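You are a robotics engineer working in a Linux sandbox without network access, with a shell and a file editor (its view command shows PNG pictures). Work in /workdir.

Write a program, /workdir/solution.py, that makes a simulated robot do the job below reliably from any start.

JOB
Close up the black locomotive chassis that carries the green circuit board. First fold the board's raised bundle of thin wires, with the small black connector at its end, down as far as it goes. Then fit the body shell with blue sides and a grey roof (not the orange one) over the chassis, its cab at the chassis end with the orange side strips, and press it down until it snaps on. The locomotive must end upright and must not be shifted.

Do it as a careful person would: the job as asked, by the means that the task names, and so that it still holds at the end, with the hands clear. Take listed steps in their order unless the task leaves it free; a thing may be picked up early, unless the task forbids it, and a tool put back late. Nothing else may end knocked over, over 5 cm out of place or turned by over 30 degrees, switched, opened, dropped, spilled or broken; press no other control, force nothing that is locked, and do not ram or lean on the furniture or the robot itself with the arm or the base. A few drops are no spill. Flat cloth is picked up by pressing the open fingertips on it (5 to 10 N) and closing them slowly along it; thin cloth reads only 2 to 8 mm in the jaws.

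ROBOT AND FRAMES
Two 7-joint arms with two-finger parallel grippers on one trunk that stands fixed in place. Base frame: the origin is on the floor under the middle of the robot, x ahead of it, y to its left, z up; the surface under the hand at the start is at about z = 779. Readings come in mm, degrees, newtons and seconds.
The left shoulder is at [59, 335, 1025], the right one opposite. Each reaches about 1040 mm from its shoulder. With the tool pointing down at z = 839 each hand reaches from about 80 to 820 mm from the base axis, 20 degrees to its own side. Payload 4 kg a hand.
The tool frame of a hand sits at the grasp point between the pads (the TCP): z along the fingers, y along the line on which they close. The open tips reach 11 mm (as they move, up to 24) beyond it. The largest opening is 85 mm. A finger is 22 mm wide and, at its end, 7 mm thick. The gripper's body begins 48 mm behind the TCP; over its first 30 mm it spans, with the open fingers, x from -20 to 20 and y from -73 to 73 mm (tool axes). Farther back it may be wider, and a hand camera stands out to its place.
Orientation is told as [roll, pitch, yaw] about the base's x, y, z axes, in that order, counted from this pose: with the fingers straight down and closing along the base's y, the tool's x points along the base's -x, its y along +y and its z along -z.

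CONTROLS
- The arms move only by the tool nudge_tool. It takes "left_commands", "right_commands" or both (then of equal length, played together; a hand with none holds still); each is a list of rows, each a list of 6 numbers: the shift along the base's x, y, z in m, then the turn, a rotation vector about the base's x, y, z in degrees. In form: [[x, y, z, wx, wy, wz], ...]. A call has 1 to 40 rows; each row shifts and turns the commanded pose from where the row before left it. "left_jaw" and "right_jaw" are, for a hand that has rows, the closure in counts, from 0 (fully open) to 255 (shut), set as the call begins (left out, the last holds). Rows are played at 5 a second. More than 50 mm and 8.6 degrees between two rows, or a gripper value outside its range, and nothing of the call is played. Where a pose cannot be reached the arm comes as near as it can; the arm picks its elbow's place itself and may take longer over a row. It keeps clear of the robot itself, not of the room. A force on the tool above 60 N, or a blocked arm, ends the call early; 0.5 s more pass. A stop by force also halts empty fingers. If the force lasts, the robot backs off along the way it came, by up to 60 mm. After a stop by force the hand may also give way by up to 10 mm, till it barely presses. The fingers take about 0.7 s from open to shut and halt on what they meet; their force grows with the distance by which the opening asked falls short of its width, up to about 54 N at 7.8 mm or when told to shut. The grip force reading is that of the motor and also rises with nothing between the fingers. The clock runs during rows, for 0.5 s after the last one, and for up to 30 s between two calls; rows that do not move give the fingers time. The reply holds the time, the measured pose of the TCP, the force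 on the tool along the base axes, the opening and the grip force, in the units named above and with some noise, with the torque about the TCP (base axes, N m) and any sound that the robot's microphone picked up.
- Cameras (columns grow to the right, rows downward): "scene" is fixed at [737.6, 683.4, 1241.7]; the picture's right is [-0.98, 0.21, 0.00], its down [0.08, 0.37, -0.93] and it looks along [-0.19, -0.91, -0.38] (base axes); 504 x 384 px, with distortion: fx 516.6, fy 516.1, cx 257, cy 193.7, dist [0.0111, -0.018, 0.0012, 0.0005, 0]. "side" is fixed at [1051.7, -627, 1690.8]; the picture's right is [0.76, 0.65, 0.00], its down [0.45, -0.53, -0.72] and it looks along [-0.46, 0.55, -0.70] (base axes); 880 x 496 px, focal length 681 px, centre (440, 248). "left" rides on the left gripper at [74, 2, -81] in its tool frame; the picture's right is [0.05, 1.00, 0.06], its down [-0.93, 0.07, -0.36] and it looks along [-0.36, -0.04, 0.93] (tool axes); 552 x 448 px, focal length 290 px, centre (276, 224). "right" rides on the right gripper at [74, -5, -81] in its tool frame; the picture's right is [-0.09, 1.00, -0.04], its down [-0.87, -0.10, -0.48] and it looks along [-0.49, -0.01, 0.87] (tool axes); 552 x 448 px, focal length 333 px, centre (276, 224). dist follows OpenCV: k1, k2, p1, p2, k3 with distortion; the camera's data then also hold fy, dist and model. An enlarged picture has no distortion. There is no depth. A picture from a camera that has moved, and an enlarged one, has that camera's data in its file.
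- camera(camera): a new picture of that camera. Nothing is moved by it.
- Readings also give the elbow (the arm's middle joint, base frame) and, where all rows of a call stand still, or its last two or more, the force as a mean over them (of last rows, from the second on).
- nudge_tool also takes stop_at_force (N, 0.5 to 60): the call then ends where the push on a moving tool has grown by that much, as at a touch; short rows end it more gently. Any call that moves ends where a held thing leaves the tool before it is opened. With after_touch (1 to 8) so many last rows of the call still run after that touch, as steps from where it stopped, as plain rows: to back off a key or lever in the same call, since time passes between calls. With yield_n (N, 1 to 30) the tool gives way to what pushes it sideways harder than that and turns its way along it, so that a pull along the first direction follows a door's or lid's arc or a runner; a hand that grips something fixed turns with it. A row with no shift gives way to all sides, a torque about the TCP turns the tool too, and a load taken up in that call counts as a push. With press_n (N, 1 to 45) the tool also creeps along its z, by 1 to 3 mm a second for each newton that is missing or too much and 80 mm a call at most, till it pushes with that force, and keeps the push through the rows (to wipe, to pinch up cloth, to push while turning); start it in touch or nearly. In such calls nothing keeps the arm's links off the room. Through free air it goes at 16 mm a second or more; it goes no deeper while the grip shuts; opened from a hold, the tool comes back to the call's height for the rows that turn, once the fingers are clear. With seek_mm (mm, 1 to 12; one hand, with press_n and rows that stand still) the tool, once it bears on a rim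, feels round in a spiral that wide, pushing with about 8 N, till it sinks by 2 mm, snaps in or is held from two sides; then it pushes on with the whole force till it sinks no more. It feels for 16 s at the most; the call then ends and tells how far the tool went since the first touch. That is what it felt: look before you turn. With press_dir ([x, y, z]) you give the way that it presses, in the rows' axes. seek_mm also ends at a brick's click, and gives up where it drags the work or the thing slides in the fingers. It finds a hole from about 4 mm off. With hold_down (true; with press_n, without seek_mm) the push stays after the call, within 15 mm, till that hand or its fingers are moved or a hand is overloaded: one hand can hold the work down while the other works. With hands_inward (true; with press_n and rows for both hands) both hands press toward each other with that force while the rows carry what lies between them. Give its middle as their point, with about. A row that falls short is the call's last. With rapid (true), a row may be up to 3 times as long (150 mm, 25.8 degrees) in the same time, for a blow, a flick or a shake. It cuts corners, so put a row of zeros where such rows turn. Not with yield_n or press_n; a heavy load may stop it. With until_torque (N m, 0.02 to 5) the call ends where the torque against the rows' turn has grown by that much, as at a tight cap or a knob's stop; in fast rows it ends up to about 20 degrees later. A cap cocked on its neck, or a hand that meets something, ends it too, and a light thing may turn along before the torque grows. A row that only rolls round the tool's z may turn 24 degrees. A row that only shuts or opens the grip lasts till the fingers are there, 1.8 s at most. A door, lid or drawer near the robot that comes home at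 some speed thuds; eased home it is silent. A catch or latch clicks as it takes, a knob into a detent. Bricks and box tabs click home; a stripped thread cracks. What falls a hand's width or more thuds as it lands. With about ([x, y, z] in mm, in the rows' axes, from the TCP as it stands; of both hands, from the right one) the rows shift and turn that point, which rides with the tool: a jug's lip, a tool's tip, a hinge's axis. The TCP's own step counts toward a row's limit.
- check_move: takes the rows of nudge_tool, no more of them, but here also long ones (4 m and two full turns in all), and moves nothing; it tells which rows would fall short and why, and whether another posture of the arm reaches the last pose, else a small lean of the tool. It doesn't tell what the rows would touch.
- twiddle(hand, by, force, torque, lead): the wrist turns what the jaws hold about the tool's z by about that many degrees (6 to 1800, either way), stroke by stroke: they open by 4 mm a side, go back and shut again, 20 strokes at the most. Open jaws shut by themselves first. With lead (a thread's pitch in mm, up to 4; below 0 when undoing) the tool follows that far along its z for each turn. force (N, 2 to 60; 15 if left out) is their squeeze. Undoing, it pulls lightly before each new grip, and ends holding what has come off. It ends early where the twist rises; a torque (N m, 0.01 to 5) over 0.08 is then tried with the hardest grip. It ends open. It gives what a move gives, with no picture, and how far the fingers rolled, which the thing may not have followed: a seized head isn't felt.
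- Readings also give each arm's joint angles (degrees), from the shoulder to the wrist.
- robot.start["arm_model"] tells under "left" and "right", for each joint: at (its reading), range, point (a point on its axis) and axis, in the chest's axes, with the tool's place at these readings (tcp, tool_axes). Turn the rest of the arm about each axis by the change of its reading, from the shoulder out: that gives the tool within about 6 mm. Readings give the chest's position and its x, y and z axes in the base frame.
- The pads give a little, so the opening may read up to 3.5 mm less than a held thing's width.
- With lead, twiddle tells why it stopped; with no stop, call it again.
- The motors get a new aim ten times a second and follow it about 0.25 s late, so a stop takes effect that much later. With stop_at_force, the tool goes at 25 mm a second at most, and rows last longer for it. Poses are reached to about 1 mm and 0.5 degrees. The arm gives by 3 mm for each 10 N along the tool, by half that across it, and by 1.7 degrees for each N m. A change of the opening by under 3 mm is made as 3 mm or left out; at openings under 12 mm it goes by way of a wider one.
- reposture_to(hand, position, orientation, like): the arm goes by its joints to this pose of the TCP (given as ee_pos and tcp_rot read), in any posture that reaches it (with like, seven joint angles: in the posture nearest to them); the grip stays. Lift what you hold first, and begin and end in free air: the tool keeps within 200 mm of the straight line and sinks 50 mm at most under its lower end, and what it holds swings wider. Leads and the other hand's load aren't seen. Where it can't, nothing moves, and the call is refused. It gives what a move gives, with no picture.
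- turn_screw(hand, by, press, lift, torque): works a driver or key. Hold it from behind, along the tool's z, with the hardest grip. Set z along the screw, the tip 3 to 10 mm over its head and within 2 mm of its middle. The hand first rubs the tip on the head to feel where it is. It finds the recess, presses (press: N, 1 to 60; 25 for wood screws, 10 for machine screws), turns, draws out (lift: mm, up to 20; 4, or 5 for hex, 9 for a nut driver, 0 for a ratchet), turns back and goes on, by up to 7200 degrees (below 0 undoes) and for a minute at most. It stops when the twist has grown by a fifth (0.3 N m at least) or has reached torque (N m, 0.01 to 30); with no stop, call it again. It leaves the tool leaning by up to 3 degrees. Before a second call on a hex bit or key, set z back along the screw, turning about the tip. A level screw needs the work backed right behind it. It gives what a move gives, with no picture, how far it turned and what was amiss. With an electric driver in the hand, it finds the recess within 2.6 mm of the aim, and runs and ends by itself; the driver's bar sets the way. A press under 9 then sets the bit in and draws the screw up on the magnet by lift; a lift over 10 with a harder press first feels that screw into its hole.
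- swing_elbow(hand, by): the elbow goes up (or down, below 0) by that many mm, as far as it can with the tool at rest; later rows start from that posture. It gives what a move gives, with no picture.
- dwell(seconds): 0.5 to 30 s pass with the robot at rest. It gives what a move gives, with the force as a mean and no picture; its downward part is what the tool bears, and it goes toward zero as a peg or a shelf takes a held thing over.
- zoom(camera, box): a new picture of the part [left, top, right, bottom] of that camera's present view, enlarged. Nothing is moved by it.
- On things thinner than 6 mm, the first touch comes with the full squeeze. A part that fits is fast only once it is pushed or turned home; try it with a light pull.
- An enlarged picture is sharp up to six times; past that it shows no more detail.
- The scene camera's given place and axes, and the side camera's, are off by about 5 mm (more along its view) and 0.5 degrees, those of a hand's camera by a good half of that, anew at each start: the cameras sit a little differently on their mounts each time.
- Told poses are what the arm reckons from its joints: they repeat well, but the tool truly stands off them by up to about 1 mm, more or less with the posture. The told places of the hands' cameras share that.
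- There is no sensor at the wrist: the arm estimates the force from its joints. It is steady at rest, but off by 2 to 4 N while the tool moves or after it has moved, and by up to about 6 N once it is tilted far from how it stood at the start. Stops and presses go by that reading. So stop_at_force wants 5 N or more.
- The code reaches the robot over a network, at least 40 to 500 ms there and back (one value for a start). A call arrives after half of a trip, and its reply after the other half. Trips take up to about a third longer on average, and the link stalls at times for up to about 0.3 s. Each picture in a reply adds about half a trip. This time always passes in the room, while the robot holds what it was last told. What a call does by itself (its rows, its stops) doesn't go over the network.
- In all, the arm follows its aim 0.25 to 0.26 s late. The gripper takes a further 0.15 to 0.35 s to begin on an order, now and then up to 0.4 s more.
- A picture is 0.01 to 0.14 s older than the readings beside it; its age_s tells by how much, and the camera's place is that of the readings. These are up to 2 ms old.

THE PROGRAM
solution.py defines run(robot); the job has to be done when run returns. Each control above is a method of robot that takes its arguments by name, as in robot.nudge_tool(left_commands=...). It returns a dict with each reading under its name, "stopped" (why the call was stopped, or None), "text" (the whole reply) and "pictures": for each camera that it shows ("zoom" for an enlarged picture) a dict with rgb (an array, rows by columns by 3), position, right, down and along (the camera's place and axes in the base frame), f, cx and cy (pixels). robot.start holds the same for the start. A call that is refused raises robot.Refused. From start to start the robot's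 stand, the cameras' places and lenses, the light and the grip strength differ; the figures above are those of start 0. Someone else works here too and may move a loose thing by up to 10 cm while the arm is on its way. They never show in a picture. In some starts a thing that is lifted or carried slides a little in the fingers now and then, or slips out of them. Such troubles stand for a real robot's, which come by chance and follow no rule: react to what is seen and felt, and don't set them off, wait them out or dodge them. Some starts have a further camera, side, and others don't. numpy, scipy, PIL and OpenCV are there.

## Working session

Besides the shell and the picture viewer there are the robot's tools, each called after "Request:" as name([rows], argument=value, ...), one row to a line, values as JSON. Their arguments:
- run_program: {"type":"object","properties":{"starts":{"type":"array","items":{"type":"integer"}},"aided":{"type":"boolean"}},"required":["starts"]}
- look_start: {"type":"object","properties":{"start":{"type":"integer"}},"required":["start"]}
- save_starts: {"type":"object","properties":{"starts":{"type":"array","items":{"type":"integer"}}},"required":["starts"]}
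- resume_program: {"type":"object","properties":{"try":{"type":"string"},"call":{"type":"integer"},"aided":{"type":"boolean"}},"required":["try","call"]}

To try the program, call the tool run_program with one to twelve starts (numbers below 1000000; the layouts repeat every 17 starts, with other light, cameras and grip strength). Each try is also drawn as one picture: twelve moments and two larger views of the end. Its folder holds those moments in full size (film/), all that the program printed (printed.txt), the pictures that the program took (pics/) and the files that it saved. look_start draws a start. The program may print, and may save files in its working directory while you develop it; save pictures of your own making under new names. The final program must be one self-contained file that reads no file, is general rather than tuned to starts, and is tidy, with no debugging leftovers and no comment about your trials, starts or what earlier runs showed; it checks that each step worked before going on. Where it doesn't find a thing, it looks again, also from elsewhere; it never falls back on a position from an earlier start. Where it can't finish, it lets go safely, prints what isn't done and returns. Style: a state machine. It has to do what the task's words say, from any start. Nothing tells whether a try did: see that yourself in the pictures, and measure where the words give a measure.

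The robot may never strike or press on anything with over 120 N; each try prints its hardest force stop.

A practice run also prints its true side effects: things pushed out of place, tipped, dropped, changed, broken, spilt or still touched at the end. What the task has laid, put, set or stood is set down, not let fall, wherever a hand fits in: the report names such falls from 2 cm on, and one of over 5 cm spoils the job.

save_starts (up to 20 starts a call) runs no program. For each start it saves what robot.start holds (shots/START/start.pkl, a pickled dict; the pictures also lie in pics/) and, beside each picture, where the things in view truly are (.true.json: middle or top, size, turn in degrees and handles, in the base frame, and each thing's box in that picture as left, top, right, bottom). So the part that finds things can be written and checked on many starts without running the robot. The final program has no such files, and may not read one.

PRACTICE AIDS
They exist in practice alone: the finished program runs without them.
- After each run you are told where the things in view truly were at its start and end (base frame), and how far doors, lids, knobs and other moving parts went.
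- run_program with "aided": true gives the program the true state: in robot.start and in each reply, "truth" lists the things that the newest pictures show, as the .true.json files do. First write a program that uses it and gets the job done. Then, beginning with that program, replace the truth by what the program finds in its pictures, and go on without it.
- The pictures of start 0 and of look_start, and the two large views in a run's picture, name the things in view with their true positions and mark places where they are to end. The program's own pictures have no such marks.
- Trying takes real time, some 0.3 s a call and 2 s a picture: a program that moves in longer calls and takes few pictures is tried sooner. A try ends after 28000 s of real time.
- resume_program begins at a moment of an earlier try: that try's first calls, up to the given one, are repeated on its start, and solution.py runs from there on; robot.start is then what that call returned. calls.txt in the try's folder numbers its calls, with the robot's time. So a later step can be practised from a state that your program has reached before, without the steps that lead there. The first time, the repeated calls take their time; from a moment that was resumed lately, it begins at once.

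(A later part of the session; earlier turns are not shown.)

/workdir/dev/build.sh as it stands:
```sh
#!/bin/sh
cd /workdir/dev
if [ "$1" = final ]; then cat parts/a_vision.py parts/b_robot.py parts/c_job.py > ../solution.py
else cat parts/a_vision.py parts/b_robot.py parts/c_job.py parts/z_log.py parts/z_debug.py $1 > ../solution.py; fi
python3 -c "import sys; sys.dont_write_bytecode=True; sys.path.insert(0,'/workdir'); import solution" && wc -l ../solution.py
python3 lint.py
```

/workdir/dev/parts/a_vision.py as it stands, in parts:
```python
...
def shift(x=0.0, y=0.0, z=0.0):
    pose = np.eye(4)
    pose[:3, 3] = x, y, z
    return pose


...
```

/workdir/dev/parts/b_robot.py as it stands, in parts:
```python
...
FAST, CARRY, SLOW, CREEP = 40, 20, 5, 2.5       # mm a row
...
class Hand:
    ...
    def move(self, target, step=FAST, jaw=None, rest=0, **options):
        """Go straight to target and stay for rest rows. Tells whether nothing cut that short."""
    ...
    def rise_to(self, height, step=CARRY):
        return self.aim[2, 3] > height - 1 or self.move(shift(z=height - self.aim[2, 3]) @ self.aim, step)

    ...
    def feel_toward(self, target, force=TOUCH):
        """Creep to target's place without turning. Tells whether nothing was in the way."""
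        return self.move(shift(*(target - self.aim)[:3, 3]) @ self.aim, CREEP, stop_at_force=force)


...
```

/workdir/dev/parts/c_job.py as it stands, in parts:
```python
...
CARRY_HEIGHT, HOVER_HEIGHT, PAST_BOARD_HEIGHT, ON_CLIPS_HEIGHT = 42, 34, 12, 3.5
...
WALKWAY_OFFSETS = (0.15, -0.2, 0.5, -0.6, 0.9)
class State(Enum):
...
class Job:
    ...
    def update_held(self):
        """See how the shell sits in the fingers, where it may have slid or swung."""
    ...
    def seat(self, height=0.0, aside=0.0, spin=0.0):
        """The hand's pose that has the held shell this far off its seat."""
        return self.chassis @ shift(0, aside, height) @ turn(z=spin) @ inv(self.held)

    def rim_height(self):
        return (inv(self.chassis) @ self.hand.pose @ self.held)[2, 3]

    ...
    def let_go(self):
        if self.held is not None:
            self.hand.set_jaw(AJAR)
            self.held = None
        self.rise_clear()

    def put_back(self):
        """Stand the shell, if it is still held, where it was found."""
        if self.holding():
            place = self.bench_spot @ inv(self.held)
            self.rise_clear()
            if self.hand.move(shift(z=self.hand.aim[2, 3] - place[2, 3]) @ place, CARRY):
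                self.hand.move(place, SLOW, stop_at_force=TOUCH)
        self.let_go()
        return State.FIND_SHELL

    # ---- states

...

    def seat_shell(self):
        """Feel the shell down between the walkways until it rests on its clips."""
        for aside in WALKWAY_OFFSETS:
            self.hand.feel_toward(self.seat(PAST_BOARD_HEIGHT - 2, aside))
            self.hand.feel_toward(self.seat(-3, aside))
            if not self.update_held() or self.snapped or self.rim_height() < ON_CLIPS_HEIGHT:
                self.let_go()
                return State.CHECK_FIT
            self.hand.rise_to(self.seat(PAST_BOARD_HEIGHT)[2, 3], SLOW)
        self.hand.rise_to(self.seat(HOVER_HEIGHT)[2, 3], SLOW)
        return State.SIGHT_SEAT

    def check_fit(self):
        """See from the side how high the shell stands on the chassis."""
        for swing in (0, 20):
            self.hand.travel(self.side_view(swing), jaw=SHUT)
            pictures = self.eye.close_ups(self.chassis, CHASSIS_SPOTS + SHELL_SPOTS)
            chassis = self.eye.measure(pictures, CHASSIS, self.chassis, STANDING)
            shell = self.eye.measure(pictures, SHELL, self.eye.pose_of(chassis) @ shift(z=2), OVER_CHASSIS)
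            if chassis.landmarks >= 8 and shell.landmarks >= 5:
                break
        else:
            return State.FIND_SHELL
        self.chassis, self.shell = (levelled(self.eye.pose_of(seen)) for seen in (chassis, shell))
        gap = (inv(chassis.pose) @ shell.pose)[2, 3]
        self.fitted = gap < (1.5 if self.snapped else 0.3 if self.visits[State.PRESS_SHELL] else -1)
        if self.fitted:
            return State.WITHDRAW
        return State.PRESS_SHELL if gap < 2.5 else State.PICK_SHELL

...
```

```bash
cd /workdir && sed 's/  */ /g' runs/022_start20/log.txt | cut -c1-150 | sed -n '/FIND_SHELL/,$p'; echo; sed 's/  */ /g' runs/022_start18/log.txt | cut -c1-150 | sed -n '/CHECK_HARNESS/,/FIND_SHELL/p'
```

```text
== FIND_SHELL t 74.9 shot 17 | harness -99.1 -25.0 shell [474.0, -39.0, 800.0] -96.0 0 ch [669.0, 17.0, 822.0]
 search 0.71@[473, -39, 774] 0.71@[470, -38, 779] 0.61@[479, -53, 763] 0.31@[385, -58, 801] 0.24@[282, 126, 792]
 measure SHELL 8 [-0.84 -0.94 -1.61 -0.00 0.00 0.30]
== PICK_SHELL t 80.7 shot 20 | harness -99.1 -25.0 shell [474.0, -39.0, 800.0] -96.0 0 ch [669.0, 17.0, 822.0]
 measure SHELL 5 [ 1.02 0.81 1.64 -0.00 0.00 -0.07]
 measure SHELL 5 [-0.00 -0.32 -0.03 0.00 -0.01 -0.10]
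== SIGHT_SEAT t 108.0 shot 22 | harness -99.1 -25.0 shell [474.0, -38.0, 880.0] -97.0 0 ch [669.0, 17.0, 822.0]
 measure SHELL 5 [ 0.37 0.49 0.69 0.00 -0.16 -0.38]
 held True 22.6 [ 0.37 0.49 0.69 0.00 -0.16 -0.38] vs seat [62.19 90.53 44.20 0.10 -0.16 -0.36]
 measure CHASSIS 16 [ 0.18 0.24 -0.28 0.03 -0.01 -0.06]
== LOWER_SHELL t 115.8 shot 26 | harness -99.1 -25.0 shell [619.0, 9.0, 878.0] -79.0 0 ch [669.0, 17.0, 822.0]
 measure SHELL 5 [-0.44 0.01 -0.25 0.00 0.07 0.03]
 held True 22.6 [-0.07 0.51 0.44 0.01 -0.09 -0.35] vs seat [-0.28 0.76 41.79 0.01 0.31 0.17]
 settled [-0.05 0.41 33.73 0.28 -0.09 0.15]
 mv True [ 0.16 0.99 11.83 0.28 -0.09 0.25] [ 0.63 -0.43 -0.10]
== SEAT_SHELL t 134.6 shot 27 | harness -99.1 -25.0 shell [667.0, 19.0, 849.0] -79.0 0 ch [669.0, 17.0, 822.0]
 mv True [ 0.11 0.69 9.53 0.28 -0.09 0.25] [ 0.35 2.89 1.00]
 !! heard: snap
 !! stopped in row 5 (left hand): the force on the tool changed by as much as was asked; the commanded pose now lies on the row's line, as far along a
 mv False [ 0.24 0.55 2.77 0.38 -0.39 0.21] [ 0.65 2.32 -3.80]
 measure SHELL 5 [ 0.21 -0.48 1.07 0.00 -0.14 0.10]
 held True 22.6 [ 0.14 0.02 1.51 0.01 -0.23 -0.25] vs seat [ 0.45 0.06 3.83 0.38 -0.53 0.30]
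== CHECK_FIT t 142.8 shot 28 | harness -99.0 -25.0 shell [668.0, 19.0, 838.0] -79.0 0 ch [668.0, 18.0, 823.0]
 measure CHASSIS 14 [ 0.98 -0.42 0.13 0.01 -0.17 0.08]
 measure SHELL 6 [-0.70 -0.02 -2.24 -0.01 0.04 0.06]
== WITHDRAW t 147.3 shot 32 | harness -99.0 -25.0 shell [668.0, 19.0, 838.0] -79.0 0 ch [668.0, 18.0, 823.0]
end | harness -99.0 -25.0 shell [668.0, 19.0, 838.0] -79.0 0 ch [668.0, 18.0, 823.0]

== CHECK_HARNESS t 36.7 shot 14 | harness -40.0 -25.0 shell [453.0, -21.0, 792.0] -96.0 0 ch [650.0, 38.0, 814.0]
 measure CHASSIS 9 [ 0.10 0.13 0.35 0.00 0.02 -0.05]
 harness angle -41.5
== FOLD_HARNESS t 42.3 shot 15 | harness -40.0 -25.0 shell [453.0, -21.0, 792.0] -96.0 0 ch [650.0, 38.0, 814.0]
 mv True [52.84 -1.63 43.11] [ 1.19 0.40 0.60]
 mv True [57.67 -1.98 34.71] [ 1.10 1.63 1.00]
 mv True [56.89 -1.74 24.91] [ 1.17 1.42 -0.30]
== CHECK_HARNESS t 52.3 shot 15 | harness -92.8 -28.9 shell [453.0, -21.0, 792.0] -96.0 0 ch [650.0, 38.0, 814.0]
 measure CHASSIS 9 [-0.00 -0.06 -0.01 0.00 0.01 0.03]
 harness angle -92.0
== FOLD_HARNESS t 54.1 shot 16 | harness -92.8 -28.9 shell [453.0, -21.0, 792.0] -96.0 0 ch [650.0, 38.0, 814.0]
 mv True [57.86 -2.49 27.62] [-0.04 0.92 1.10]
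 mv True [56.50 -2.19 23.23] [ 0.27 2.08 2.40]
== CHECK_HARNESS t 61.9 shot 16 | harness -99.7 -22.8 shell [453.0, -21.0, 792.0] -96.0 0 ch [650.0, 38.0, 814.0]
 measure CHASSIS 9 [-0.05 0.22 -0.01 -0.00 0.01 -0.05]
 harness angle -98.5
== FIND_SHELL t 63.5 shot 17 | harness -99.7 -22.8 shell [453.0, -21.0, 792.0] -96.0 0 ch [650.0, 38.0, 814.0]
```

```bash
cd /workdir && grep -h '!!' runs/022_*/log.txt | sed 's/[0-9.]\+/N/g' | sort | uniq -c | sort -rn | cut -c1-200; for s in 17 18 19 20 21 23; do echo $s; grep -h 'held\|== PICK\|== SEAT\|== CHECK_FIT' runs/022_start$s/log.txt | sed 's/  */ /g' | cut -c1-140; done
```

```text
      6    !! heard: snap
      5    !! stopped in row N (left hand): the force on the tool changed by as much as was asked; the commanded pose now lies on the row's line, as far along as th
      1    !! stopped in row N (right hand): the force on the tool changed by as much as was asked; the commanded pose now lies on the row's line, as far along as t
17
== PICK_SHELL t 63.7 shot 20 | harness -99.1 -24.5 shell [574.0, -80.0, 797.0] -83.0 0 ch [749.0, 14.0, 819.0]
 held True 22.6 [ 0.73 0.13 0.19 0.00 -0.08 -0.01] vs seat [64.11 87.18 42.43 0.09 -0.08 -0.02]
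 held True 22.6 [ 1.05 -0.05 -0.07 0.00 0.05 0.01] vs seat [ 0.57 0.93 41.23 0.09 0.05 0.07]
== SEAT_SHELL t 98.9 shot 27 | harness -99.1 -24.5 shell [748.0, 15.0, 846.0] -72.0 0 ch [749.0, 14.0, 819.0]
 held True 22.6 [ 0.94 -0.01 -0.21 0.00 0.01 0.02] vs seat [-0.65 -0.02 1.30 0.09 -0.09 0.08]
== CHECK_FIT t 106.3 shot 28 | harness -99.2 -24.5 shell [749.0, 15.0, 835.0] -72.0 0 ch [750.0, 14.0, 819.0]
== CHECK_FIT t 155.8 shot 32 | harness -99.2 -24.5 shell [749.0, 15.0, 834.0] -72.0 0 ch [750.0, 14.0, 819.0]
18
== PICK_SHELL t 68.8 shot 20 | harness -99.7 -22.8 shell [453.0, -21.0, 792.0] -96.0 0 ch [650.0, 38.0, 814.0]
 held True 22.9 [ 0.36 0.04 0.13 -0.01 -0.46 0.01] vs seat [59.40 81.92 48.42 -0.01 -0.26 0.01]
 held True 22.9 [ 0.54 -0.00 0.01 -0.01 -0.32 -0.05] vs seat [-0.47 0.75 41.81 -0.19 0.28 -0.09]
== SEAT_SHELL t 106.7 shot 27 | harness -99.7 -22.8 shell [650.0, 40.0, 841.0] -80.0 0 ch [650.0, 38.0, 814.0]
 held True 22.9 [ 0.18 0.33 0.16 -0.01 -0.34 -0.05] vs seat [-0.72 0.21 1.41 -0.01 -0.24 -0.08]
== CHECK_FIT t 114.6 shot 28 | harness -99.7 -22.8 shell [650.0, 39.0, 831.0] -80.0 0 ch [651.0, 38.0, 814.0]
== CHECK_FIT t 156.8 shot 32 | harness -99.8 -22.8 shell [650.0, 40.0, 830.0] -80.0 0 ch [650.0, 39.0, 814.0]
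19
== PICK_SHELL t 61.8 shot 20 | harness -98.9 -25.0 shell [462.0, -35.0, 799.0] -80.0 0 ch [646.0, 38.0, 821.0]
 held True 22.9 [-0.29 0.14 0.15 0.01 -0.23 -0.16] vs seat [65.58 91.86 42.67 -0.09 -0.13 -0.12]
 held True 22.9 [-0.22 0.20 0.15 0.01 -0.18 -0.16] vs seat [ 0.80 0.51 41.48 -0.08 -0.08 -0.11]
== SEAT_SHELL t 95.1 shot 27 | harness -98.9 -25.0 shell [644.0, 40.0, 848.0] -75.0 0 ch [646.0, 38.0, 821.0]
 held True 22.9 [-0.33 0.18 -0.22 0.02 -0.13 -0.08] vs seat [-0.32 -0.10 -0.08 -0.16 -0.13 -0.09]
== CHECK_FIT t 102.2 shot 28 | harness -98.9 -25.0 shell [645.0, 39.0, 837.0] -75.0 0 ch [646.0, 38.0, 821.0]
20
== PICK_SHELL t 80.7 shot 20 | harness -99.1 -25.0 shell [474.0, -39.0, 800.0] -96.0 0 ch [669.0, 17.0, 822.0]
 held True 22.6 [ 0.37 0.49 0.69 0.00 -0.16 -0.38] vs seat [62.19 90.53 44.20 0.10 -0.16 -0.36]
 held True 22.6 [-0.07 0.51 0.44 0.01 -0.09 -0.35] vs seat [-0.28 0.76 41.79 0.01 0.31 0.17]
== SEAT_SHELL t 134.6 shot 27 | harness -99.1 -25.0 shell [667.0, 19.0, 849.0] -79.0 0 ch [669.0, 17.0, 822.0]
 held True 22.6 [ 0.14 0.02 1.51 0.01 -0.23 -0.25] vs seat [ 0.45 0.06 3.83 0.38 -0.53 0.30]
== CHECK_FIT t 142.8 shot 28 | harness -99.0 -25.0 shell [668.0, 19.0, 838.0] -79.0 0 ch [668.0, 18.0, 823.0]
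21
== PICK_SHELL t 85.6 shot 21 | harness -99.0 -25.7 shell [463.0, 10.0, 799.0] -88.0 0 ch [652.0, 98.0, 821.0]
 held True 22.8 [ 0.08 1.20 0.14 0.00 -0.12 -0.12] vs seat [60.00 88.60 39.21 0.27 -0.02 -0.06]
 held True 22.8 [ 0.21 1.35 0.22 0.01 -0.12 -0.04] vs seat [ 0.49 0.93 42.25 -0.08 -0.02 0.05]
== SEAT_SHELL t 124.4 shot 28 | harness -99.0 -25.7 shell [651.0, 99.0, 847.0] -71.0 0 ch [652.0, 98.0, 821.0]
 held True 22.8 [ 0.39 1.22 0.40 0.01 -0.09 0.03] vs seat [-0.26 0.08 2.24 -0.08 -0.09 0.12]
== CHECK_FIT t 132.6 shot 29 | harness -98.8 -25.7 shell [651.0, 99.0, 838.0] -71.0 0 ch [652.0, 98.0, 821.0]
== CHECK_FIT t 172.2 shot 33 | harness -98.8 -25.7 shell [651.0, 99.0, 837.0] -72.0 0 ch [651.0, 98.0, 821.0]
23
== PICK_SHELL t 73.1 shot 21 | harness -98.9 -25.0 shell [626.0, -77.0, 798.0] -56.0 0 ch [822.0, 17.0, 820.0]
 held True 22.8 [-0.88 0.90 -2.07 -0.01 2.71 0.11] vs seat [82.52 81.81 42.26 -0.09 2.51 0.28]
 held True 22.8 [-0.66 0.80 -2.21 -0.01 2.68 0.16] vs seat [ 0.56 0.40 42.01 -0.10 -0.02 -0.16]
== SEAT_SHELL t 123.3 shot 28 | harness -98.9 -25.0 shell [821.0, 18.0, 845.0] -72.0 1 ch [822.0, 17.0, 820.0]
 held True 22.8 [-0.92 0.92 -2.64 -0.01 3.06 0.18] vs seat [-0.13 0.49 2.44 -0.26 -0.24 -0.12]
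== CHECK_FIT t 131.3 shot 29 | harness -98.9 -25.0 shell [821.0, 18.0, 836.0] -72.0 0 ch [822.0, 17.0, 820.0]
== CHECK_FIT t 177.9 shot 33 | harness -98.9 -25.0 shell [821.0, 18.0, 835.0] -71.0 0 ch [822.0, 17.0, 820.0]
```

```bash
cd /workdir && python3 - <<'E'
p='dev/parts/c_job.py'; s=open(p).read()
old=s[s.index('    def seat_shell(self):'):s.index('    def check_fit(self):')]
new='''    def seat_shell(self):
        """Feel the shell down between the walkways until it rests on its clips."""
        for aside in WALKWAY_OFFSETS:
            self.hand.feel_toward(self.seat(PAST_BOARD_HEIGHT - 2, aside))
            self.hand.feel_toward(self.seat(-0.5, aside))
            if not self.update_held() or self.snapped or self.rim_height() < ON_CLIPS_HEIGHT:
                self.hand.move(shift(z=(self.seat() - self.hand.aim)[2, 3]) @ self.hand.aim, CREEP)
                self.let_go()
                return State.CHECK_FIT
            self.hand.rise_to(self.seat(PAST_BOARD_HEIGHT)[2, 3], SLOW)
        self.hand.rise_to(self.seat(HOVER_HEIGHT)[2, 3], SLOW)
        return State.SIGHT_SEAT

'''
s=s.replace(old,new)
s=s.replace('''        else:
            return State.FIND_SHELL
        self.chassis, self.shell =''','''        else:
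            return State.WITHDRAW if self.snapped else State.FIND_SHELL
        self.chassis, self.shell =''')
open(p,'w').write(s)
E
dev/build.sh
```

```text
966 ../solution.py
undefined: {'HOOK'} set() set()
unused: {'true_shell', 'd', 'true_chassis'} long: []
```

Request:
run_program(starts=[20,22,24,25,26,27,28,29,31,32,33,34], aided=true)

```text
start 20: the program ran to its end; ended at 203 s after 114 calls; force stops 0; side effects: none; picture: runs/023_start20/film.png
truly, at the start (base frame, mm): wire harness middle [661.0, 68.0, 853.0], turned to -40.0 degrees (shut -100.0, open 0.0); locomotive chassis middle [669.0, 17.0, 822.0], turned -79.0 degrees; blue spare shell middle [474.0, -39.0, 800.0], turned -96.0 degrees; steel probe middle [570.0, -6.0, 785.0], turned -70.0 degrees; sound decoder middle [668.0, 20.0, 842.0], turned -79.0 degrees; harness socket middle [659.0, 80.0, 859.0], turned to -25.0 degrees (shut -25.0, open 90.0); rear truck swivel middle [680.0, -43.0, 813.0], turned to -0.0 degrees (shut 0.0, open 9.0); motor flywheel middle [668.0, 22.0, 827.0], turned to 0.0 degrees (shut 0.0, open 360.0); rear coupler middle [689.0, -88.0, 810.0], turned to 0.0 degrees (shut 0.0, open 18.0); rear truck middle [681.0, -46.0, 809.0], turned to 0.0 degrees (shut 0.0, open 4.0); roller stand middle [683.0, -59.0, 792.0], turned -79.0 degrees; roller stand middle [677.0, -28.0, 792.0], turned -79.0 degrees; five-pin plug middle [693.0, 70.0, 841.0], turned -62.0 degrees; front truck middle [655.0, 85.0, 810.0], turned to -0.0 degrees (shut 0.0, open 4.0); front truck trailing wheelset middle [659.0, 68.0, 804.0], turned to -0.0 degrees (shut 0.0, open 360.0); rear lamp lead middle [723.0, 56.0, 845.0]
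truly, at the end (base frame, mm): wire harness middle [661.0, 66.0, 843.0], turned to -99.4 degrees (shut -100.0, open 0.0); locomotive chassis middle [669.0, 17.0, 822.0], turned -79.0 degrees; steel probe middle [570.0, -6.0, 785.0], turned -70.0 degrees; sound decoder middle [668.0, 20.0, 842.0], turned -79.0 degrees; blue spare shell middle [669.0, 18.0, 838.0], turned -79.0 degrees; harness socket middle [659.0, 78.0, 836.0], turned to -24.0 degrees (shut -25.0, open 90.0); motor flywheel middle [668.0, 22.0, 827.0], turned to 0.0 degrees (shut 0.0, open 360.0); front truck middle [655.0, 85.0, 810.0], turned to -0.0 degrees (shut 0.0, open 4.0); five-pin plug middle [693.0, 70.0, 840.0], turned -63.0 degrees; front truck trailing wheelset middle [659.0, 68.0, 804.0], turned to 0.0 degrees (shut 0.0, open 360.0); rear truck swivel middle [681.0, -43.0, 813.0], turned to -0.2 degrees (shut 0.0, open 9.0); rear truck leading wheelset middle [678.0, -28.0, 804.0], turned to 0.0 degrees (shut 0.0, open 360.0); rear truck middle [681.0, -46.0, 809.0], turned to 0.0 degrees (shut 0.0, open 4.0); roller stand middle [653.0, 98.0, 792.0], turned -79.0 degrees; third stand left roller middle [677.0, -24.0, 796.0], turned to -1.0 degrees (shut 0.0, open 360.0); rear lamp lead middle [723.0, 56.0, 845.0]
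truly, parts that move: wire harness turns from -100 (shut) to 0 (open) degrees: -40 at the start, -99.5 to -40 on the way, -99.4 at the end; harness socket turns from -25 (shut) to 90 (open) degrees: -25 at the start, -25 to -24 on the way, -24 at the end; rear truck swivel turns from 0 (shut) to 9 (open) degrees: -0 at the start, -0.3 to -0 on the way, -0.2 at the end; motor flywheel turns from 0 (shut) to 360 (open) degrees: 0 at the start, 0 to 0 on the way, 0 at the end; rear coupler turns from 0 (shut) to 18 (open) degrees: 0 at the start, 0 to 0 on the way, 0 at the end; rear truck turns from 0 (shut) to 4 (open) degrees: 0 at the start, 0 to 0 on the way, 0 at the end; front truck turns from 0 (shut) to 4 (open) degrees: -0 at the start, -0 to -0 on the way, -0 at the end; front truck trailing wheelset turns from 0 (shut) to 360 (open) degrees: -0 at the start, -0 to -0 on the way, 0 at the end
folded True fitted True sounds snap lean 25 {'CHECK_HARNESS': 3, 'FOLD_HARNESS': 2, 'CHECK_FIT': 2}

start 22: the program ran to its end; ended at 145 s after 112 calls; force stops 0; side effects: none; picture: runs/023_start22/film.png
truly, at the start (base frame, mm): wire harness middle [748.0, 67.0, 849.0], turned to -40.0 degrees (shut -100.0, open 0.0); locomotive chassis middle [756.0, 17.0, 818.0], turned -79.0 degrees; blue spare shell middle [549.0, -44.0, 796.0], turned -75.0 degrees; steel probe middle [645.0, -2.0, 781.0], turned -70.0 degrees; rear coupler middle [775.0, -88.0, 806.0], turned to 0.0 degrees (shut 0.0, open 18.0); rear truck swivel middle [767.0, -43.0, 809.0], turned to -0.0 degrees (shut 0.0, open 9.0); rear truck middle [767.0, -46.0, 805.0], turned to 0.0 degrees (shut 0.0, open 4.0); sound decoder middle [755.0, 20.0, 838.0], turned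 -79.0 degrees; roller stand middle [770.0, -59.0, 787.0], turned -79.0 degrees; motor flywheel middle [755.0, 22.0, 822.0], turned to 0.0 degrees (shut 0.0, open 360.0); roller stand middle [764.0, -28.0, 787.0], turned -79.0 degrees; harness socket middle [746.0, 80.0, 855.0], turned to -25.0 degrees (shut -25.0, open 90.0); five-pin plug middle [780.0, 69.0, 836.0], turned -62.0 degrees; boxed speaker middle [837.0, -4.0, 836.0], turned -81.0 degrees; front truck middle [743.0, 85.0, 805.0], turned to -0.0 degrees (shut 0.0, open 4.0); roller stand middle [746.0, 68.0, 787.0], turned -79.0 degrees
truly, at the end (base frame, mm): wire harness middle [748.0, 66.0, 839.0], turned to -100.9 degrees (shut -100.0, open 0.0); locomotive chassis middle [755.0, 17.0, 818.0], turned -79.0 degrees; steel probe middle [645.0, -2.0, 781.0], turned -70.0 degrees; sound decoder middle [755.0, 20.0, 838.0], turned -79.0 degrees; blue spare shell middle [755.0, 19.0, 833.0], turned -79.0 degrees; motor flywheel middle [754.0, 22.0, 822.0], turned to 4.1 degrees (shut 0.0, open 360.0); five-pin plug middle [781.0, 69.0, 836.0], turned -63.0 degrees; front truck middle [743.0, 86.0, 805.0], turned to -0.0 degrees (shut 0.0, open 4.0); rear truck leading wheelset middle [764.0, -28.0, 799.0], turned to 0.3 degrees (shut 0.0, open 360.0); rear truck middle [767.0, -46.0, 805.0], turned to 0.0 degrees (shut 0.0, open 4.0); roller stand middle [746.0, 68.0, 787.0], turned -79.0 degrees; third stand left roller middle [763.0, -24.0, 791.0], turned to -0.1 degrees (shut 0.0, open 360.0); rear lamp lead middle [811.0, 56.0, 841.0]; third stand right roller middle [765.0, -31.0, 791.0], turned to 0.8 degrees (shut 0.0, open 360.0); roller stand middle [740.0, 98.0, 787.0], turned -79.0 degrees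; speaker lead middle [816.0, 55.0, 842.0]
truly, parts that move: wire harness turns from -100 (shut) to 0 (open) degrees: -40 at the start, -101 to -40 on the way, -100.9 at the end; rear coupler turns from 0 (shut) to 18 (open) degrees: 0 at the start, 0 to 0 on the way, -0 at the end; rear truck swivel turns from 0 (shut) to 9 (open) degrees: -0 at the start, -0.1 to -0 on the way, -0 at the end; rear truck turns from 0 (shut) to 4 (open) degrees: 0 at the start, -0.2 to 0 on the way, 0 at the end; motor flywheel turns from 0 (shut) to 360 (open) degrees: 0 at the start, 0 to 4.4 on the way, 4.1 at the end; harness socket turns from -25 (shut) to 90 (open) degrees: -25 at the start, -25 to -19.4 on the way, -19.4 at the end; front truck turns from 0 (shut) to 4 (open) degrees: -0 at the start, -0.2 to -0 on the way, -0 at the end; orange motor lead turns from 0 (shut) to 40 (open) degrees: 0 at the start, 0 to 0 on the way, 0 at the end
folded True fitted True sounds snap lean 25 {'CHECK_HARNESS': 3, 'FOLD_HARNESS': 2, 'CHECK_FIT': 2}

start 24: the program ran to its end; ended at 195 s after 122 calls; force stops 0; side effects: none; picture: runs/023_start24/film.png
truly, at the start (base frame, mm): wire harness middle [605.0, 82.0, 857.0], turned to -40.0 degrees (shut -100.0, open 0.0); locomotive chassis middle [614.0, 32.0, 826.0], turned -77.0 degrees; harness socket middle [603.0, 95.0, 863.0], turned to -25.0 degrees (shut -25.0, open 90.0); blue spare shell middle [424.0, -44.0, 804.0], turned -85.0 degrees; front truck swivel middle [600.0, 98.0, 817.0], turned to -0.0 degrees (shut 0.0, open 9.0); five-pin plug middle [637.0, 85.0, 844.0], turned -60.0 degrees; front truck middle [599.0, 100.0, 813.0], turned to -0.0 degrees (shut 0.0, open 4.0);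 steel probe middle [541.0, 76.0, 789.0], turned -72.0 degrees; sound decoder middle [614.0, 35.0, 846.0], turned -77.0 degrees; roller stand middle [597.0, 113.0, 795.0], turned -77.0 degrees; rear truck swivel middle [628.0, -28.0, 817.0], turned to -0.0 degrees (shut 0.0, open 9.0); locomotive shell middle [676.0, 77.0, 850.0], turned -79.0 degrees; rear truck middle [628.0, -30.0, 813.0], turned to 0.0 degrees (shut 0.0, open 4.0); motor flywheel middle [613.0, 37.0, 830.0], turned to 0.0 degrees (shut 0.0, open 360.0); roller stand middle [603.0, 83.0, 795.0], turned -77.0 degrees; roller stand middle [631.0, -43.0, 795.0], turned -77.0 degrees
truly, at the end (base frame, mm): locomotive chassis middle [615.0, 33.0, 826.0], turned -77.0 degrees; sound decoder middle [614.0, 36.0, 846.0], turned -77.0 degrees; blue spare shell middle [614.0, 34.0, 841.0], turned -77.0 degrees; steel probe middle [541.0, 76.0, 789.0], turned -72.0 degrees; motor flywheel middle [613.0, 38.0, 830.0], turned to 3.2 degrees (shut 0.0, open 360.0); front truck middle [599.0, 101.0, 813.0], turned to -0.0 degrees (shut 0.0, open 4.0); rear truck leading wheelset middle [625.0, -12.0, 807.0], turned to 0.2 degrees (shut 0.0, open 360.0); roller stand middle [603.0, 84.0, 795.0], turned -78.0 degrees; rear truck middle [629.0, -29.0, 813.0], turned to 0.0 degrees (shut 0.0, open 4.0); roller stand middle [597.0, 113.0, 795.0], turned -78.0 degrees; third stand left roller middle [624.0, -8.0, 800.0], turned to 1.5 degrees (shut 0.0, open 360.0); third stand right roller middle [625.0, -15.0, 800.0], turned to 3.2 degrees (shut 0.0, open 360.0); speaker lead middle [673.0, 72.0, 850.0]; roller stand middle [624.0, -12.0, 795.0], turned -77.0 degrees; locomotive shell middle [677.0, 77.0, 851.0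], turned -79.0 degrees; fourth stand right roller middle [632.0, -46.0, 800.0], turned to 2.4 degrees (shut 0.0, open 360.0)
truly, parts that move: wire harness turns from -100 (shut) to 0 (open) degrees: -40 at the start, -99 to -40 on the way, -98.8 at the end; harness socket turns from -25 (shut) to 90 (open) degrees: -25 at the start, -31 to -25 on the way, -25.8 at the end; front truck swivel turns from 0 (shut) to 9 (open) degrees: -0 at the start, -0.3 to -0 on the way, -0.2 at the end; front truck turns from 0 (shut) to 4 (open) degrees: -0 at the start, -0.1 to 0.1 on the way, -0 at the end; rear truck swivel turns from 0 (shut) to 9 (open) degrees: -0 at the start, -0.2 to -0 on the way, -0.1 at the end; rear truck turns from 0 (shut) to 4 (open) degrees: 0 at the start, -0.2 to 0.1 on the way, 0 at the end; motor flywheel turns from 0 (shut) to 360 (open) degrees: 0 at the start, 0 to 3.5 on the way, 3.2 at the end; orange motor lead turns from 0 (shut) to 40 (open) degrees: 0 at the start, 0 to 0 on the way, -0 at the end
folded True fitted True sounds snap lean 25 {'CHECK_HARNESS': 3, 'FOLD_HARNESS': 2, 'CHECK_FIT': 2}

start 25: the program ran to its end; ended at 220 s after 168 calls; force stops 0; side effects: none; picture: runs/023_start25/film.png
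truly, at the start (base frame, mm): wire harness middle [788.0, 41.0, 854.0], turned to -40.0 degrees (shut -100.0, open 0.0); locomotive chassis middle [796.0, -9.0, 824.0], turned -78.0 degrees; blue spare shell middle [599.0, -74.0, 802.0], turned -71.0 degrees; red track feeder middle [722.0, 441.0, 793.0]; black track feeder middle [737.0, 443.0, 794.0]; harness socket middle [786.0, 54.0, 861.0], turned to -25.0 degrees (shut -25.0, open 90.0); steel probe middle [709.0, -3.0, 786.0], turned -103.0 degrees; track cleaning block middle [821.0, 308.0, 794.0], turned -67.0 degrees; front truck swivel middle [783.0, 56.0, 814.0], turned to -0.0 degrees (shut 0.0, open 9.0); front truck middle [782.0, 59.0, 811.0], turned to -0.0 degrees (shut 0.0, open 4.0); roller stand middle [780.0, 71.0, 793.0], turned -78.0 degrees; throttle speed knob middle [754.0, 546.0, 839.0], turned to 0.0 degrees (shut 0.0, open 270.0)
truly, at the end (base frame, mm): wire harness middle [788.0, 40.0, 845.0], turned to -99.1 degrees (shut -100.0, open 0.0); locomotive chassis middle [796.0, -9.0, 824.0], turned -78.0 degrees; sound decoder middle [796.0, -6.0, 844.0], turned -78.0 degrees; blue spare shell middle [796.0, -8.0, 839.0], turned -78.0 degrees; steel probe middle [709.0, -3.0, 786.0], turned -103.0 degrees; harness socket middle [786.0, 52.0, 837.0], turned to -24.7 degrees (shut -25.0, open 90.0); motor flywheel middle [795.0, -4.0, 828.0], turned to 12.6 degrees (shut 0.0, open 360.0); front truck swivel middle [783.0, 57.0, 814.0], turned to -0.1 degrees (shut 0.0, open 9.0); five-pin plug middle [820.0, 44.0, 842.0], turned -61.0 degrees; front truck middle [782.0, 59.0, 811.0], turned to -0.0 degrees (shut 0.0, open 4.0); roller stand middle [786.0, 42.0, 793.0], turned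 -78.0 degrees; rear truck leading wheelset middle [806.0, -54.0, 805.0], turned to 0.9 degrees (shut 0.0, open 360.0); rear truck middle [809.0, -72.0, 810.0], turned to 0.0 degrees (shut 0.0, open 4.0); roller stand middle [780.0, 72.0, 793.0], turned -78.0 degrees; rear lamp lead middle [850.0, 31.0, 847.0]; third stand left roller middle [805.0, -50.0, 797.0], turned to -0.1 degrees (shut 0.0, open 360.0)
truly, parts that move: wire harness turns from -100 (shut) to 0 (open) degrees: -40 at the start, -100.5 to -40 on the way, -99.1 at the end; harness socket turns from -25 (shut) to 90 (open) degrees: -25 at the start, -32.4 to -22.4 on the way, -24.7 at the end; front truck swivel turns from 0 (shut) to 9 (open) degrees: -0 at the start, -0.1 to 0.2 on the way, -0.1 at the end; front truck turns from 0 (shut) to 4 (open) degrees: -0 at the start, -0.1 to -0 on the way, -0 at the end; throttle speed knob turns from 0 (shut) to 270 (open) degrees: 0 at the start, 0 to 0 on the way, 0 at the end; motor flywheel turns from 0 (shut) to 360 (open) degrees: 0 at the start, 0 to 12.6 on the way, 12.6 at the end; rear truck turns from 0 (shut) to 4 (open) degrees: 0 at the start, -0.1 to 0.1 on the way, 0 at the end; orange motor lead turns from 0 (shut) to 40 (open) degrees: 0 at the start, 0 to 0 on the way, 0 at the end
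folded True fitted True sounds snap lean 39 {'CHECK_HARNESS': 4, 'FOLD_HARNESS': 3, 'SIGHT_SEAT': 2, 'LOWER_SHELL': 2, 'SEAT_SHELL': 2, 'CHECK_FIT': 2}

start 26: the program ran to its end; ended at 162 s after 114 calls; force stops 0; side effects: none; picture: runs/023_start26/film.png
truly, at the start (base frame, mm): wire harness middle [603.0, 107.0, 849.0], turned to -40.0 degrees (shut -100.0, open 0.0); locomotive chassis middle [613.0, 57.0, 819.0], turned -77.0 degrees; blue spare shell middle [431.0, -21.0, 796.0], turned -64.0 degrees; harness socket middle [601.0, 120.0, 856.0], turned to -25.0 degrees (shut -25.0, open 90.0); sound decoder middle [612.0, 60.0, 838.0], turned -77.0 degrees; rear coupler middle [638.0, -47.0, 806.0], turned to 0.0 degrees (shut 0.0, open 18.0); track cleaning block middle [583.0, 449.0, 789.0], turned -88.0 degrees; rear truck swivel middle [627.0, -3.0, 809.0], turned to -0.0 degrees (shut 0.0, open 9.0); rear truck middle [628.0, -5.0, 805.0], turned to 0.0 degrees (shut 0.0, open 4.0); motor flywheel middle [612.0, 62.0, 823.0], turned to 0.0 degrees (shut 0.0, open 360.0); red track feeder middle [525.0, 505.0, 788.0]; steel probe middle [545.0, 95.0, 781.0], turned -68.0 degrees; front truck swivel middle [598.0, 122.0, 809.0], turned to -0.0 degrees (shut 0.0, open 9.0); front truck middle [597.0, 125.0, 806.0], turned to -0.0 degrees (shut 0.0, open 4.0); black track feeder middle [540.0, 507.0, 789.0]; roller stand middle [631.0, -18.0, 788.0], turned -77.0 degrees
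truly, at the end (base frame, mm): wire harness middle [604.0, 106.0, 840.0], turned to -99.0 degrees (shut -100.0, open 0.0); locomotive chassis middle [613.0, 58.0, 819.0], turned -77.0 degrees; sound decoder middle [612.0, 60.0, 838.0], turned -77.0 degrees; blue spare shell middle [613.0, 59.0, 834.0], turned -77.0 degrees; steel probe middle [545.0, 95.0, 781.0], turned -68.0 degrees; motor flywheel middle [612.0, 63.0, 823.0], turned to -0.0 degrees (shut 0.0, open 360.0); front truck middle [597.0, 125.0, 806.0], turned to -0.0 degrees (shut 0.0, open 4.0); five-pin plug middle [635.0, 111.0, 836.0], turned -61.0 degrees; rear truck swivel middle [627.0, -2.0, 809.0], turned to -0.0 degrees (shut 0.0, open 9.0); roller stand middle [601.0, 108.0, 788.0], turned -77.0 degrees; rear truck leading wheelset middle [624.0, 13.0, 800.0], turned to -0.0 degrees (shut 0.0, open 360.0); roller stand middle [594.0, 137.0, 788.0], turned -77.0 degrees; rear truck middle [628.0, -5.0, 805.0], turned to 0.0 degrees (shut 0.0, open 4.0); rear lamp lead middle [666.0, 99.0, 841.0]; third stand left roller middle [623.0, 16.0, 792.0], turned to 0.3 degrees (shut 0.0, open 360.0); speaker lead middle [672.0, 98.0, 843.0]
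truly, parts that move: wire harness turns from -100 (shut) to 0 (open) degrees: -40 at the start, -99 to -40 on the way, -99 at the end; harness socket turns from -25 (shut) to 90 (open) degrees: -25 at the start, -25.1 to -25 on the way, -25 at the end; rear coupler turns from 0 (shut) to 18 (open) degrees: 0 at the start, 0 to 0 on the way, 0 at the end; rear truck swivel turns from 0 (shut) to 9 (open) degrees: -0 at the start, -0.1 to -0 on the way, -0 at the end; rear truck turns from 0 (shut) to 4 (open) degrees: 0 at the start, -0.1 to 0.1 on the way, 0 at the end; motor flywheel turns from 0 (shut) to 360 (open) degrees: 0 at the start, 0 to 0 on the way, -0 at the end; front truck swivel turns from 0 (shut) to 9 (open) degrees: -0 at the start, -0.1 to -0 on the way, -0 at the end; front truck turns from 0 (shut) to 4 (open) degrees: -0 at the start, -0.1 to 0.1 on the way, -0 at the end
folded True fitted True sounds snap lean 25 {'CHECK_HARNESS': 3, 'FOLD_HARNESS': 2, 'CHECK_FIT': 2}

start 27: the program ran to its end; ended at 146 s after 111 calls; force stops 0; side effects: none; picture: runs/023_start27/film.png
truly, at the start (base frame, mm): wire harness middle [645.0, 125.0, 845.0], turned to -40.0 degrees (shut -100.0, open 0.0); locomotive chassis middle [658.0, 75.0, 814.0], turned -74.0 degrees; blue spare shell middle [461.0, -17.0, 792.0], turned -61.0 degrees; harness socket middle [642.0, 137.0, 851.0], turned to -25.0 degrees (shut -25.0, open 90.0); front truck swivel middle [639.0, 139.0, 805.0], turned to -0.0 degrees (shut 0.0, open 9.0); front truck middle [638.0, 142.0, 802.0], turned to -0.0 degrees (shut 0.0, open 4.0); five-pin plug middle [677.0, 130.0, 833.0], turned -56.0 degrees; steel probe middle [598.0, 23.0, 777.0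], turned -88.0 degrees; headlight lead middle [701.0, 141.0, 843.0]; sound decoder middle [657.0, 78.0, 834.0], turned -74.0 degrees; roller stand middle [635.0, 154.0, 784.0], turned -74.0 degrees; rear truck swivel middle [675.0, 16.0, 805.0], turned to -0.0 degrees (shut 0.0, open 9.0); motor flywheel middle [656.0, 80.0, 819.0], turned to 0.0 degrees (shut 0.0, open 360.0); rear truck middle [676.0, 14.0, 801.0], turned to 0.0 degrees (shut 0.0, open 4.0); rear lamp lead middle [708.0, 120.0, 837.0]; roller stand middle [643.0, 125.0, 784.0], turned -74.0 degrees
truly, at the end (base frame, mm): wire harness middle [646.0, 123.0, 835.0], turned to -101.2 degrees (shut -100.0, open 0.0); locomotive chassis middle [658.0, 75.0, 814.0], turned -74.0 degrees; sound decoder middle [657.0, 78.0, 834.0], turned -74.0 degrees; blue spare shell middle [657.0, 76.0, 830.0], turned -73.0 degrees; harness socket middle [643.0, 135.0, 827.0], turned to -18.6 degrees (shut -25.0, open 90.0); motor flywheel middle [656.0, 80.0, 819.0], turned to -0.7 degrees (shut 0.0, open 360.0); steel probe middle [598.0, 23.0, 777.0], turned -88.0 degrees; front truck swivel middle [639.0, 139.0, 805.0], turned to 0.0 degrees (shut 0.0, open 9.0); front truck middle [638.0, 142.0, 802.0], turned to -0.0 degrees (shut 0.0, open 4.0); five-pin plug middle [678.0, 130.0, 832.0], turned -57.0 degrees; roller stand middle [643.0, 125.0, 784.0], turned -74.0 degrees; rear truck swivel middle [675.0, 16.0, 805.0], turned to 0.0 degrees (shut 0.0, open 9.0); headlight lead middle [702.0, 142.0, 842.0]; roller stand middle [635.0, 154.0, 784.0], turned -74.0 degrees; rear truck leading wheelset middle [671.0, 31.0, 796.0], turned to -0.1 degrees (shut 0.0, open 360.0); rear truck middle [676.0, 14.0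, 801.0], turned to 0.0 degrees (shut 0.0, open 4.0)
truly, parts that move: wire harness turns from -100 (shut) to 0 (open) degrees: -40 at the start, -101.2 to -40 on the way, -101.2 at the end; harness socket turns from -25 (shut) to 90 (open) degrees: -25 at the start, -25 to -18.6 on the way, -18.6 at the end; front truck swivel turns from 0 (shut) to 9 (open) degrees: -0 at the start, -0.1 to -0 on the way, 0 at the end; front truck turns from 0 (shut) to 4 (open) degrees: -0 at the start, -0.2 to 0.1 on the way, -0 at the end; rear truck swivel turns from 0 (shut) to 9 (open) degrees: -0 at the start, -0.1 to -0 on the way, 0 at the end; motor flywheel turns from 0 (shut) to 360 (open) degrees: 0 at the start, -0.7 to 0.1 on the way, -0.7 at the end; rear truck turns from 0 (shut) to 4 (open) degrees: 0 at the start, -0.2 to 0.1 on the way, 0 at the end; orange motor lead turns from 0 (shut) to 40 (open) degrees: 0 at the start, 0 to 0 on the way, 0 at the end
folded True fitted True sounds snap lean 25 {'CHECK_HARNESS': 3, 'FOLD_HARNESS': 2, 'CHECK_FIT': 2}

start 28: the program ran to its end; ended at 141 s after 103 calls; force stops 0; side effects: none; picture: runs/023_start28/film.png
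truly, at the start (base frame, mm): wire harness middle [661.0, 134.0, 841.0], turned to -40.0 degrees (shut -100.0, open 0.0); locomotive chassis middle [676.0, 85.0, 810.0], turned -71.0 degrees; blue spare shell middle [495.0, -19.0, 788.0], turned -81.0 degrees; harness socket middle [658.0, 146.0, 847.0], turned to -25.0 degrees (shut -25.0, open 90.0); steel probe middle [563.0, 96.0, 773.0], turned -86.0 degrees; front truck swivel middle [654.0, 148.0, 801.0], turned to -0.0 degrees (shut 0.0, open 9.0); front truck middle [654.0, 151.0, 797.0], turned to -0.0 degrees (shut 0.0, open 4.0); five-pin plug middle [693.0, 140.0, 829.0], turned -54.0 degrees; rear truck swivel middle [695.0, 26.0, 801.0], turned to -0.0 degrees (shut 0.0, open 9.0); roller stand middle [650.0, 163.0, 780.0], turned -71.0 degrees; rear truck middle [696.0, 24.0, 797.0], turned to 0.0 degrees (shut 0.0, open 4.0); sound decoder middle [675.0, 87.0, 830.0], turned -71.0 degrees; headlight lead middle [717.0, 152.0, 839.0]; roller stand middle [700.0, 11.0, 780.0], turned -71.0 degrees; roller stand middle [659.0, 134.0, 780.0], turned -71.0 degrees; motor flywheel middle [674.0, 90.0, 815.0], turned to 0.0 degrees (shut 0.0, open 360.0)
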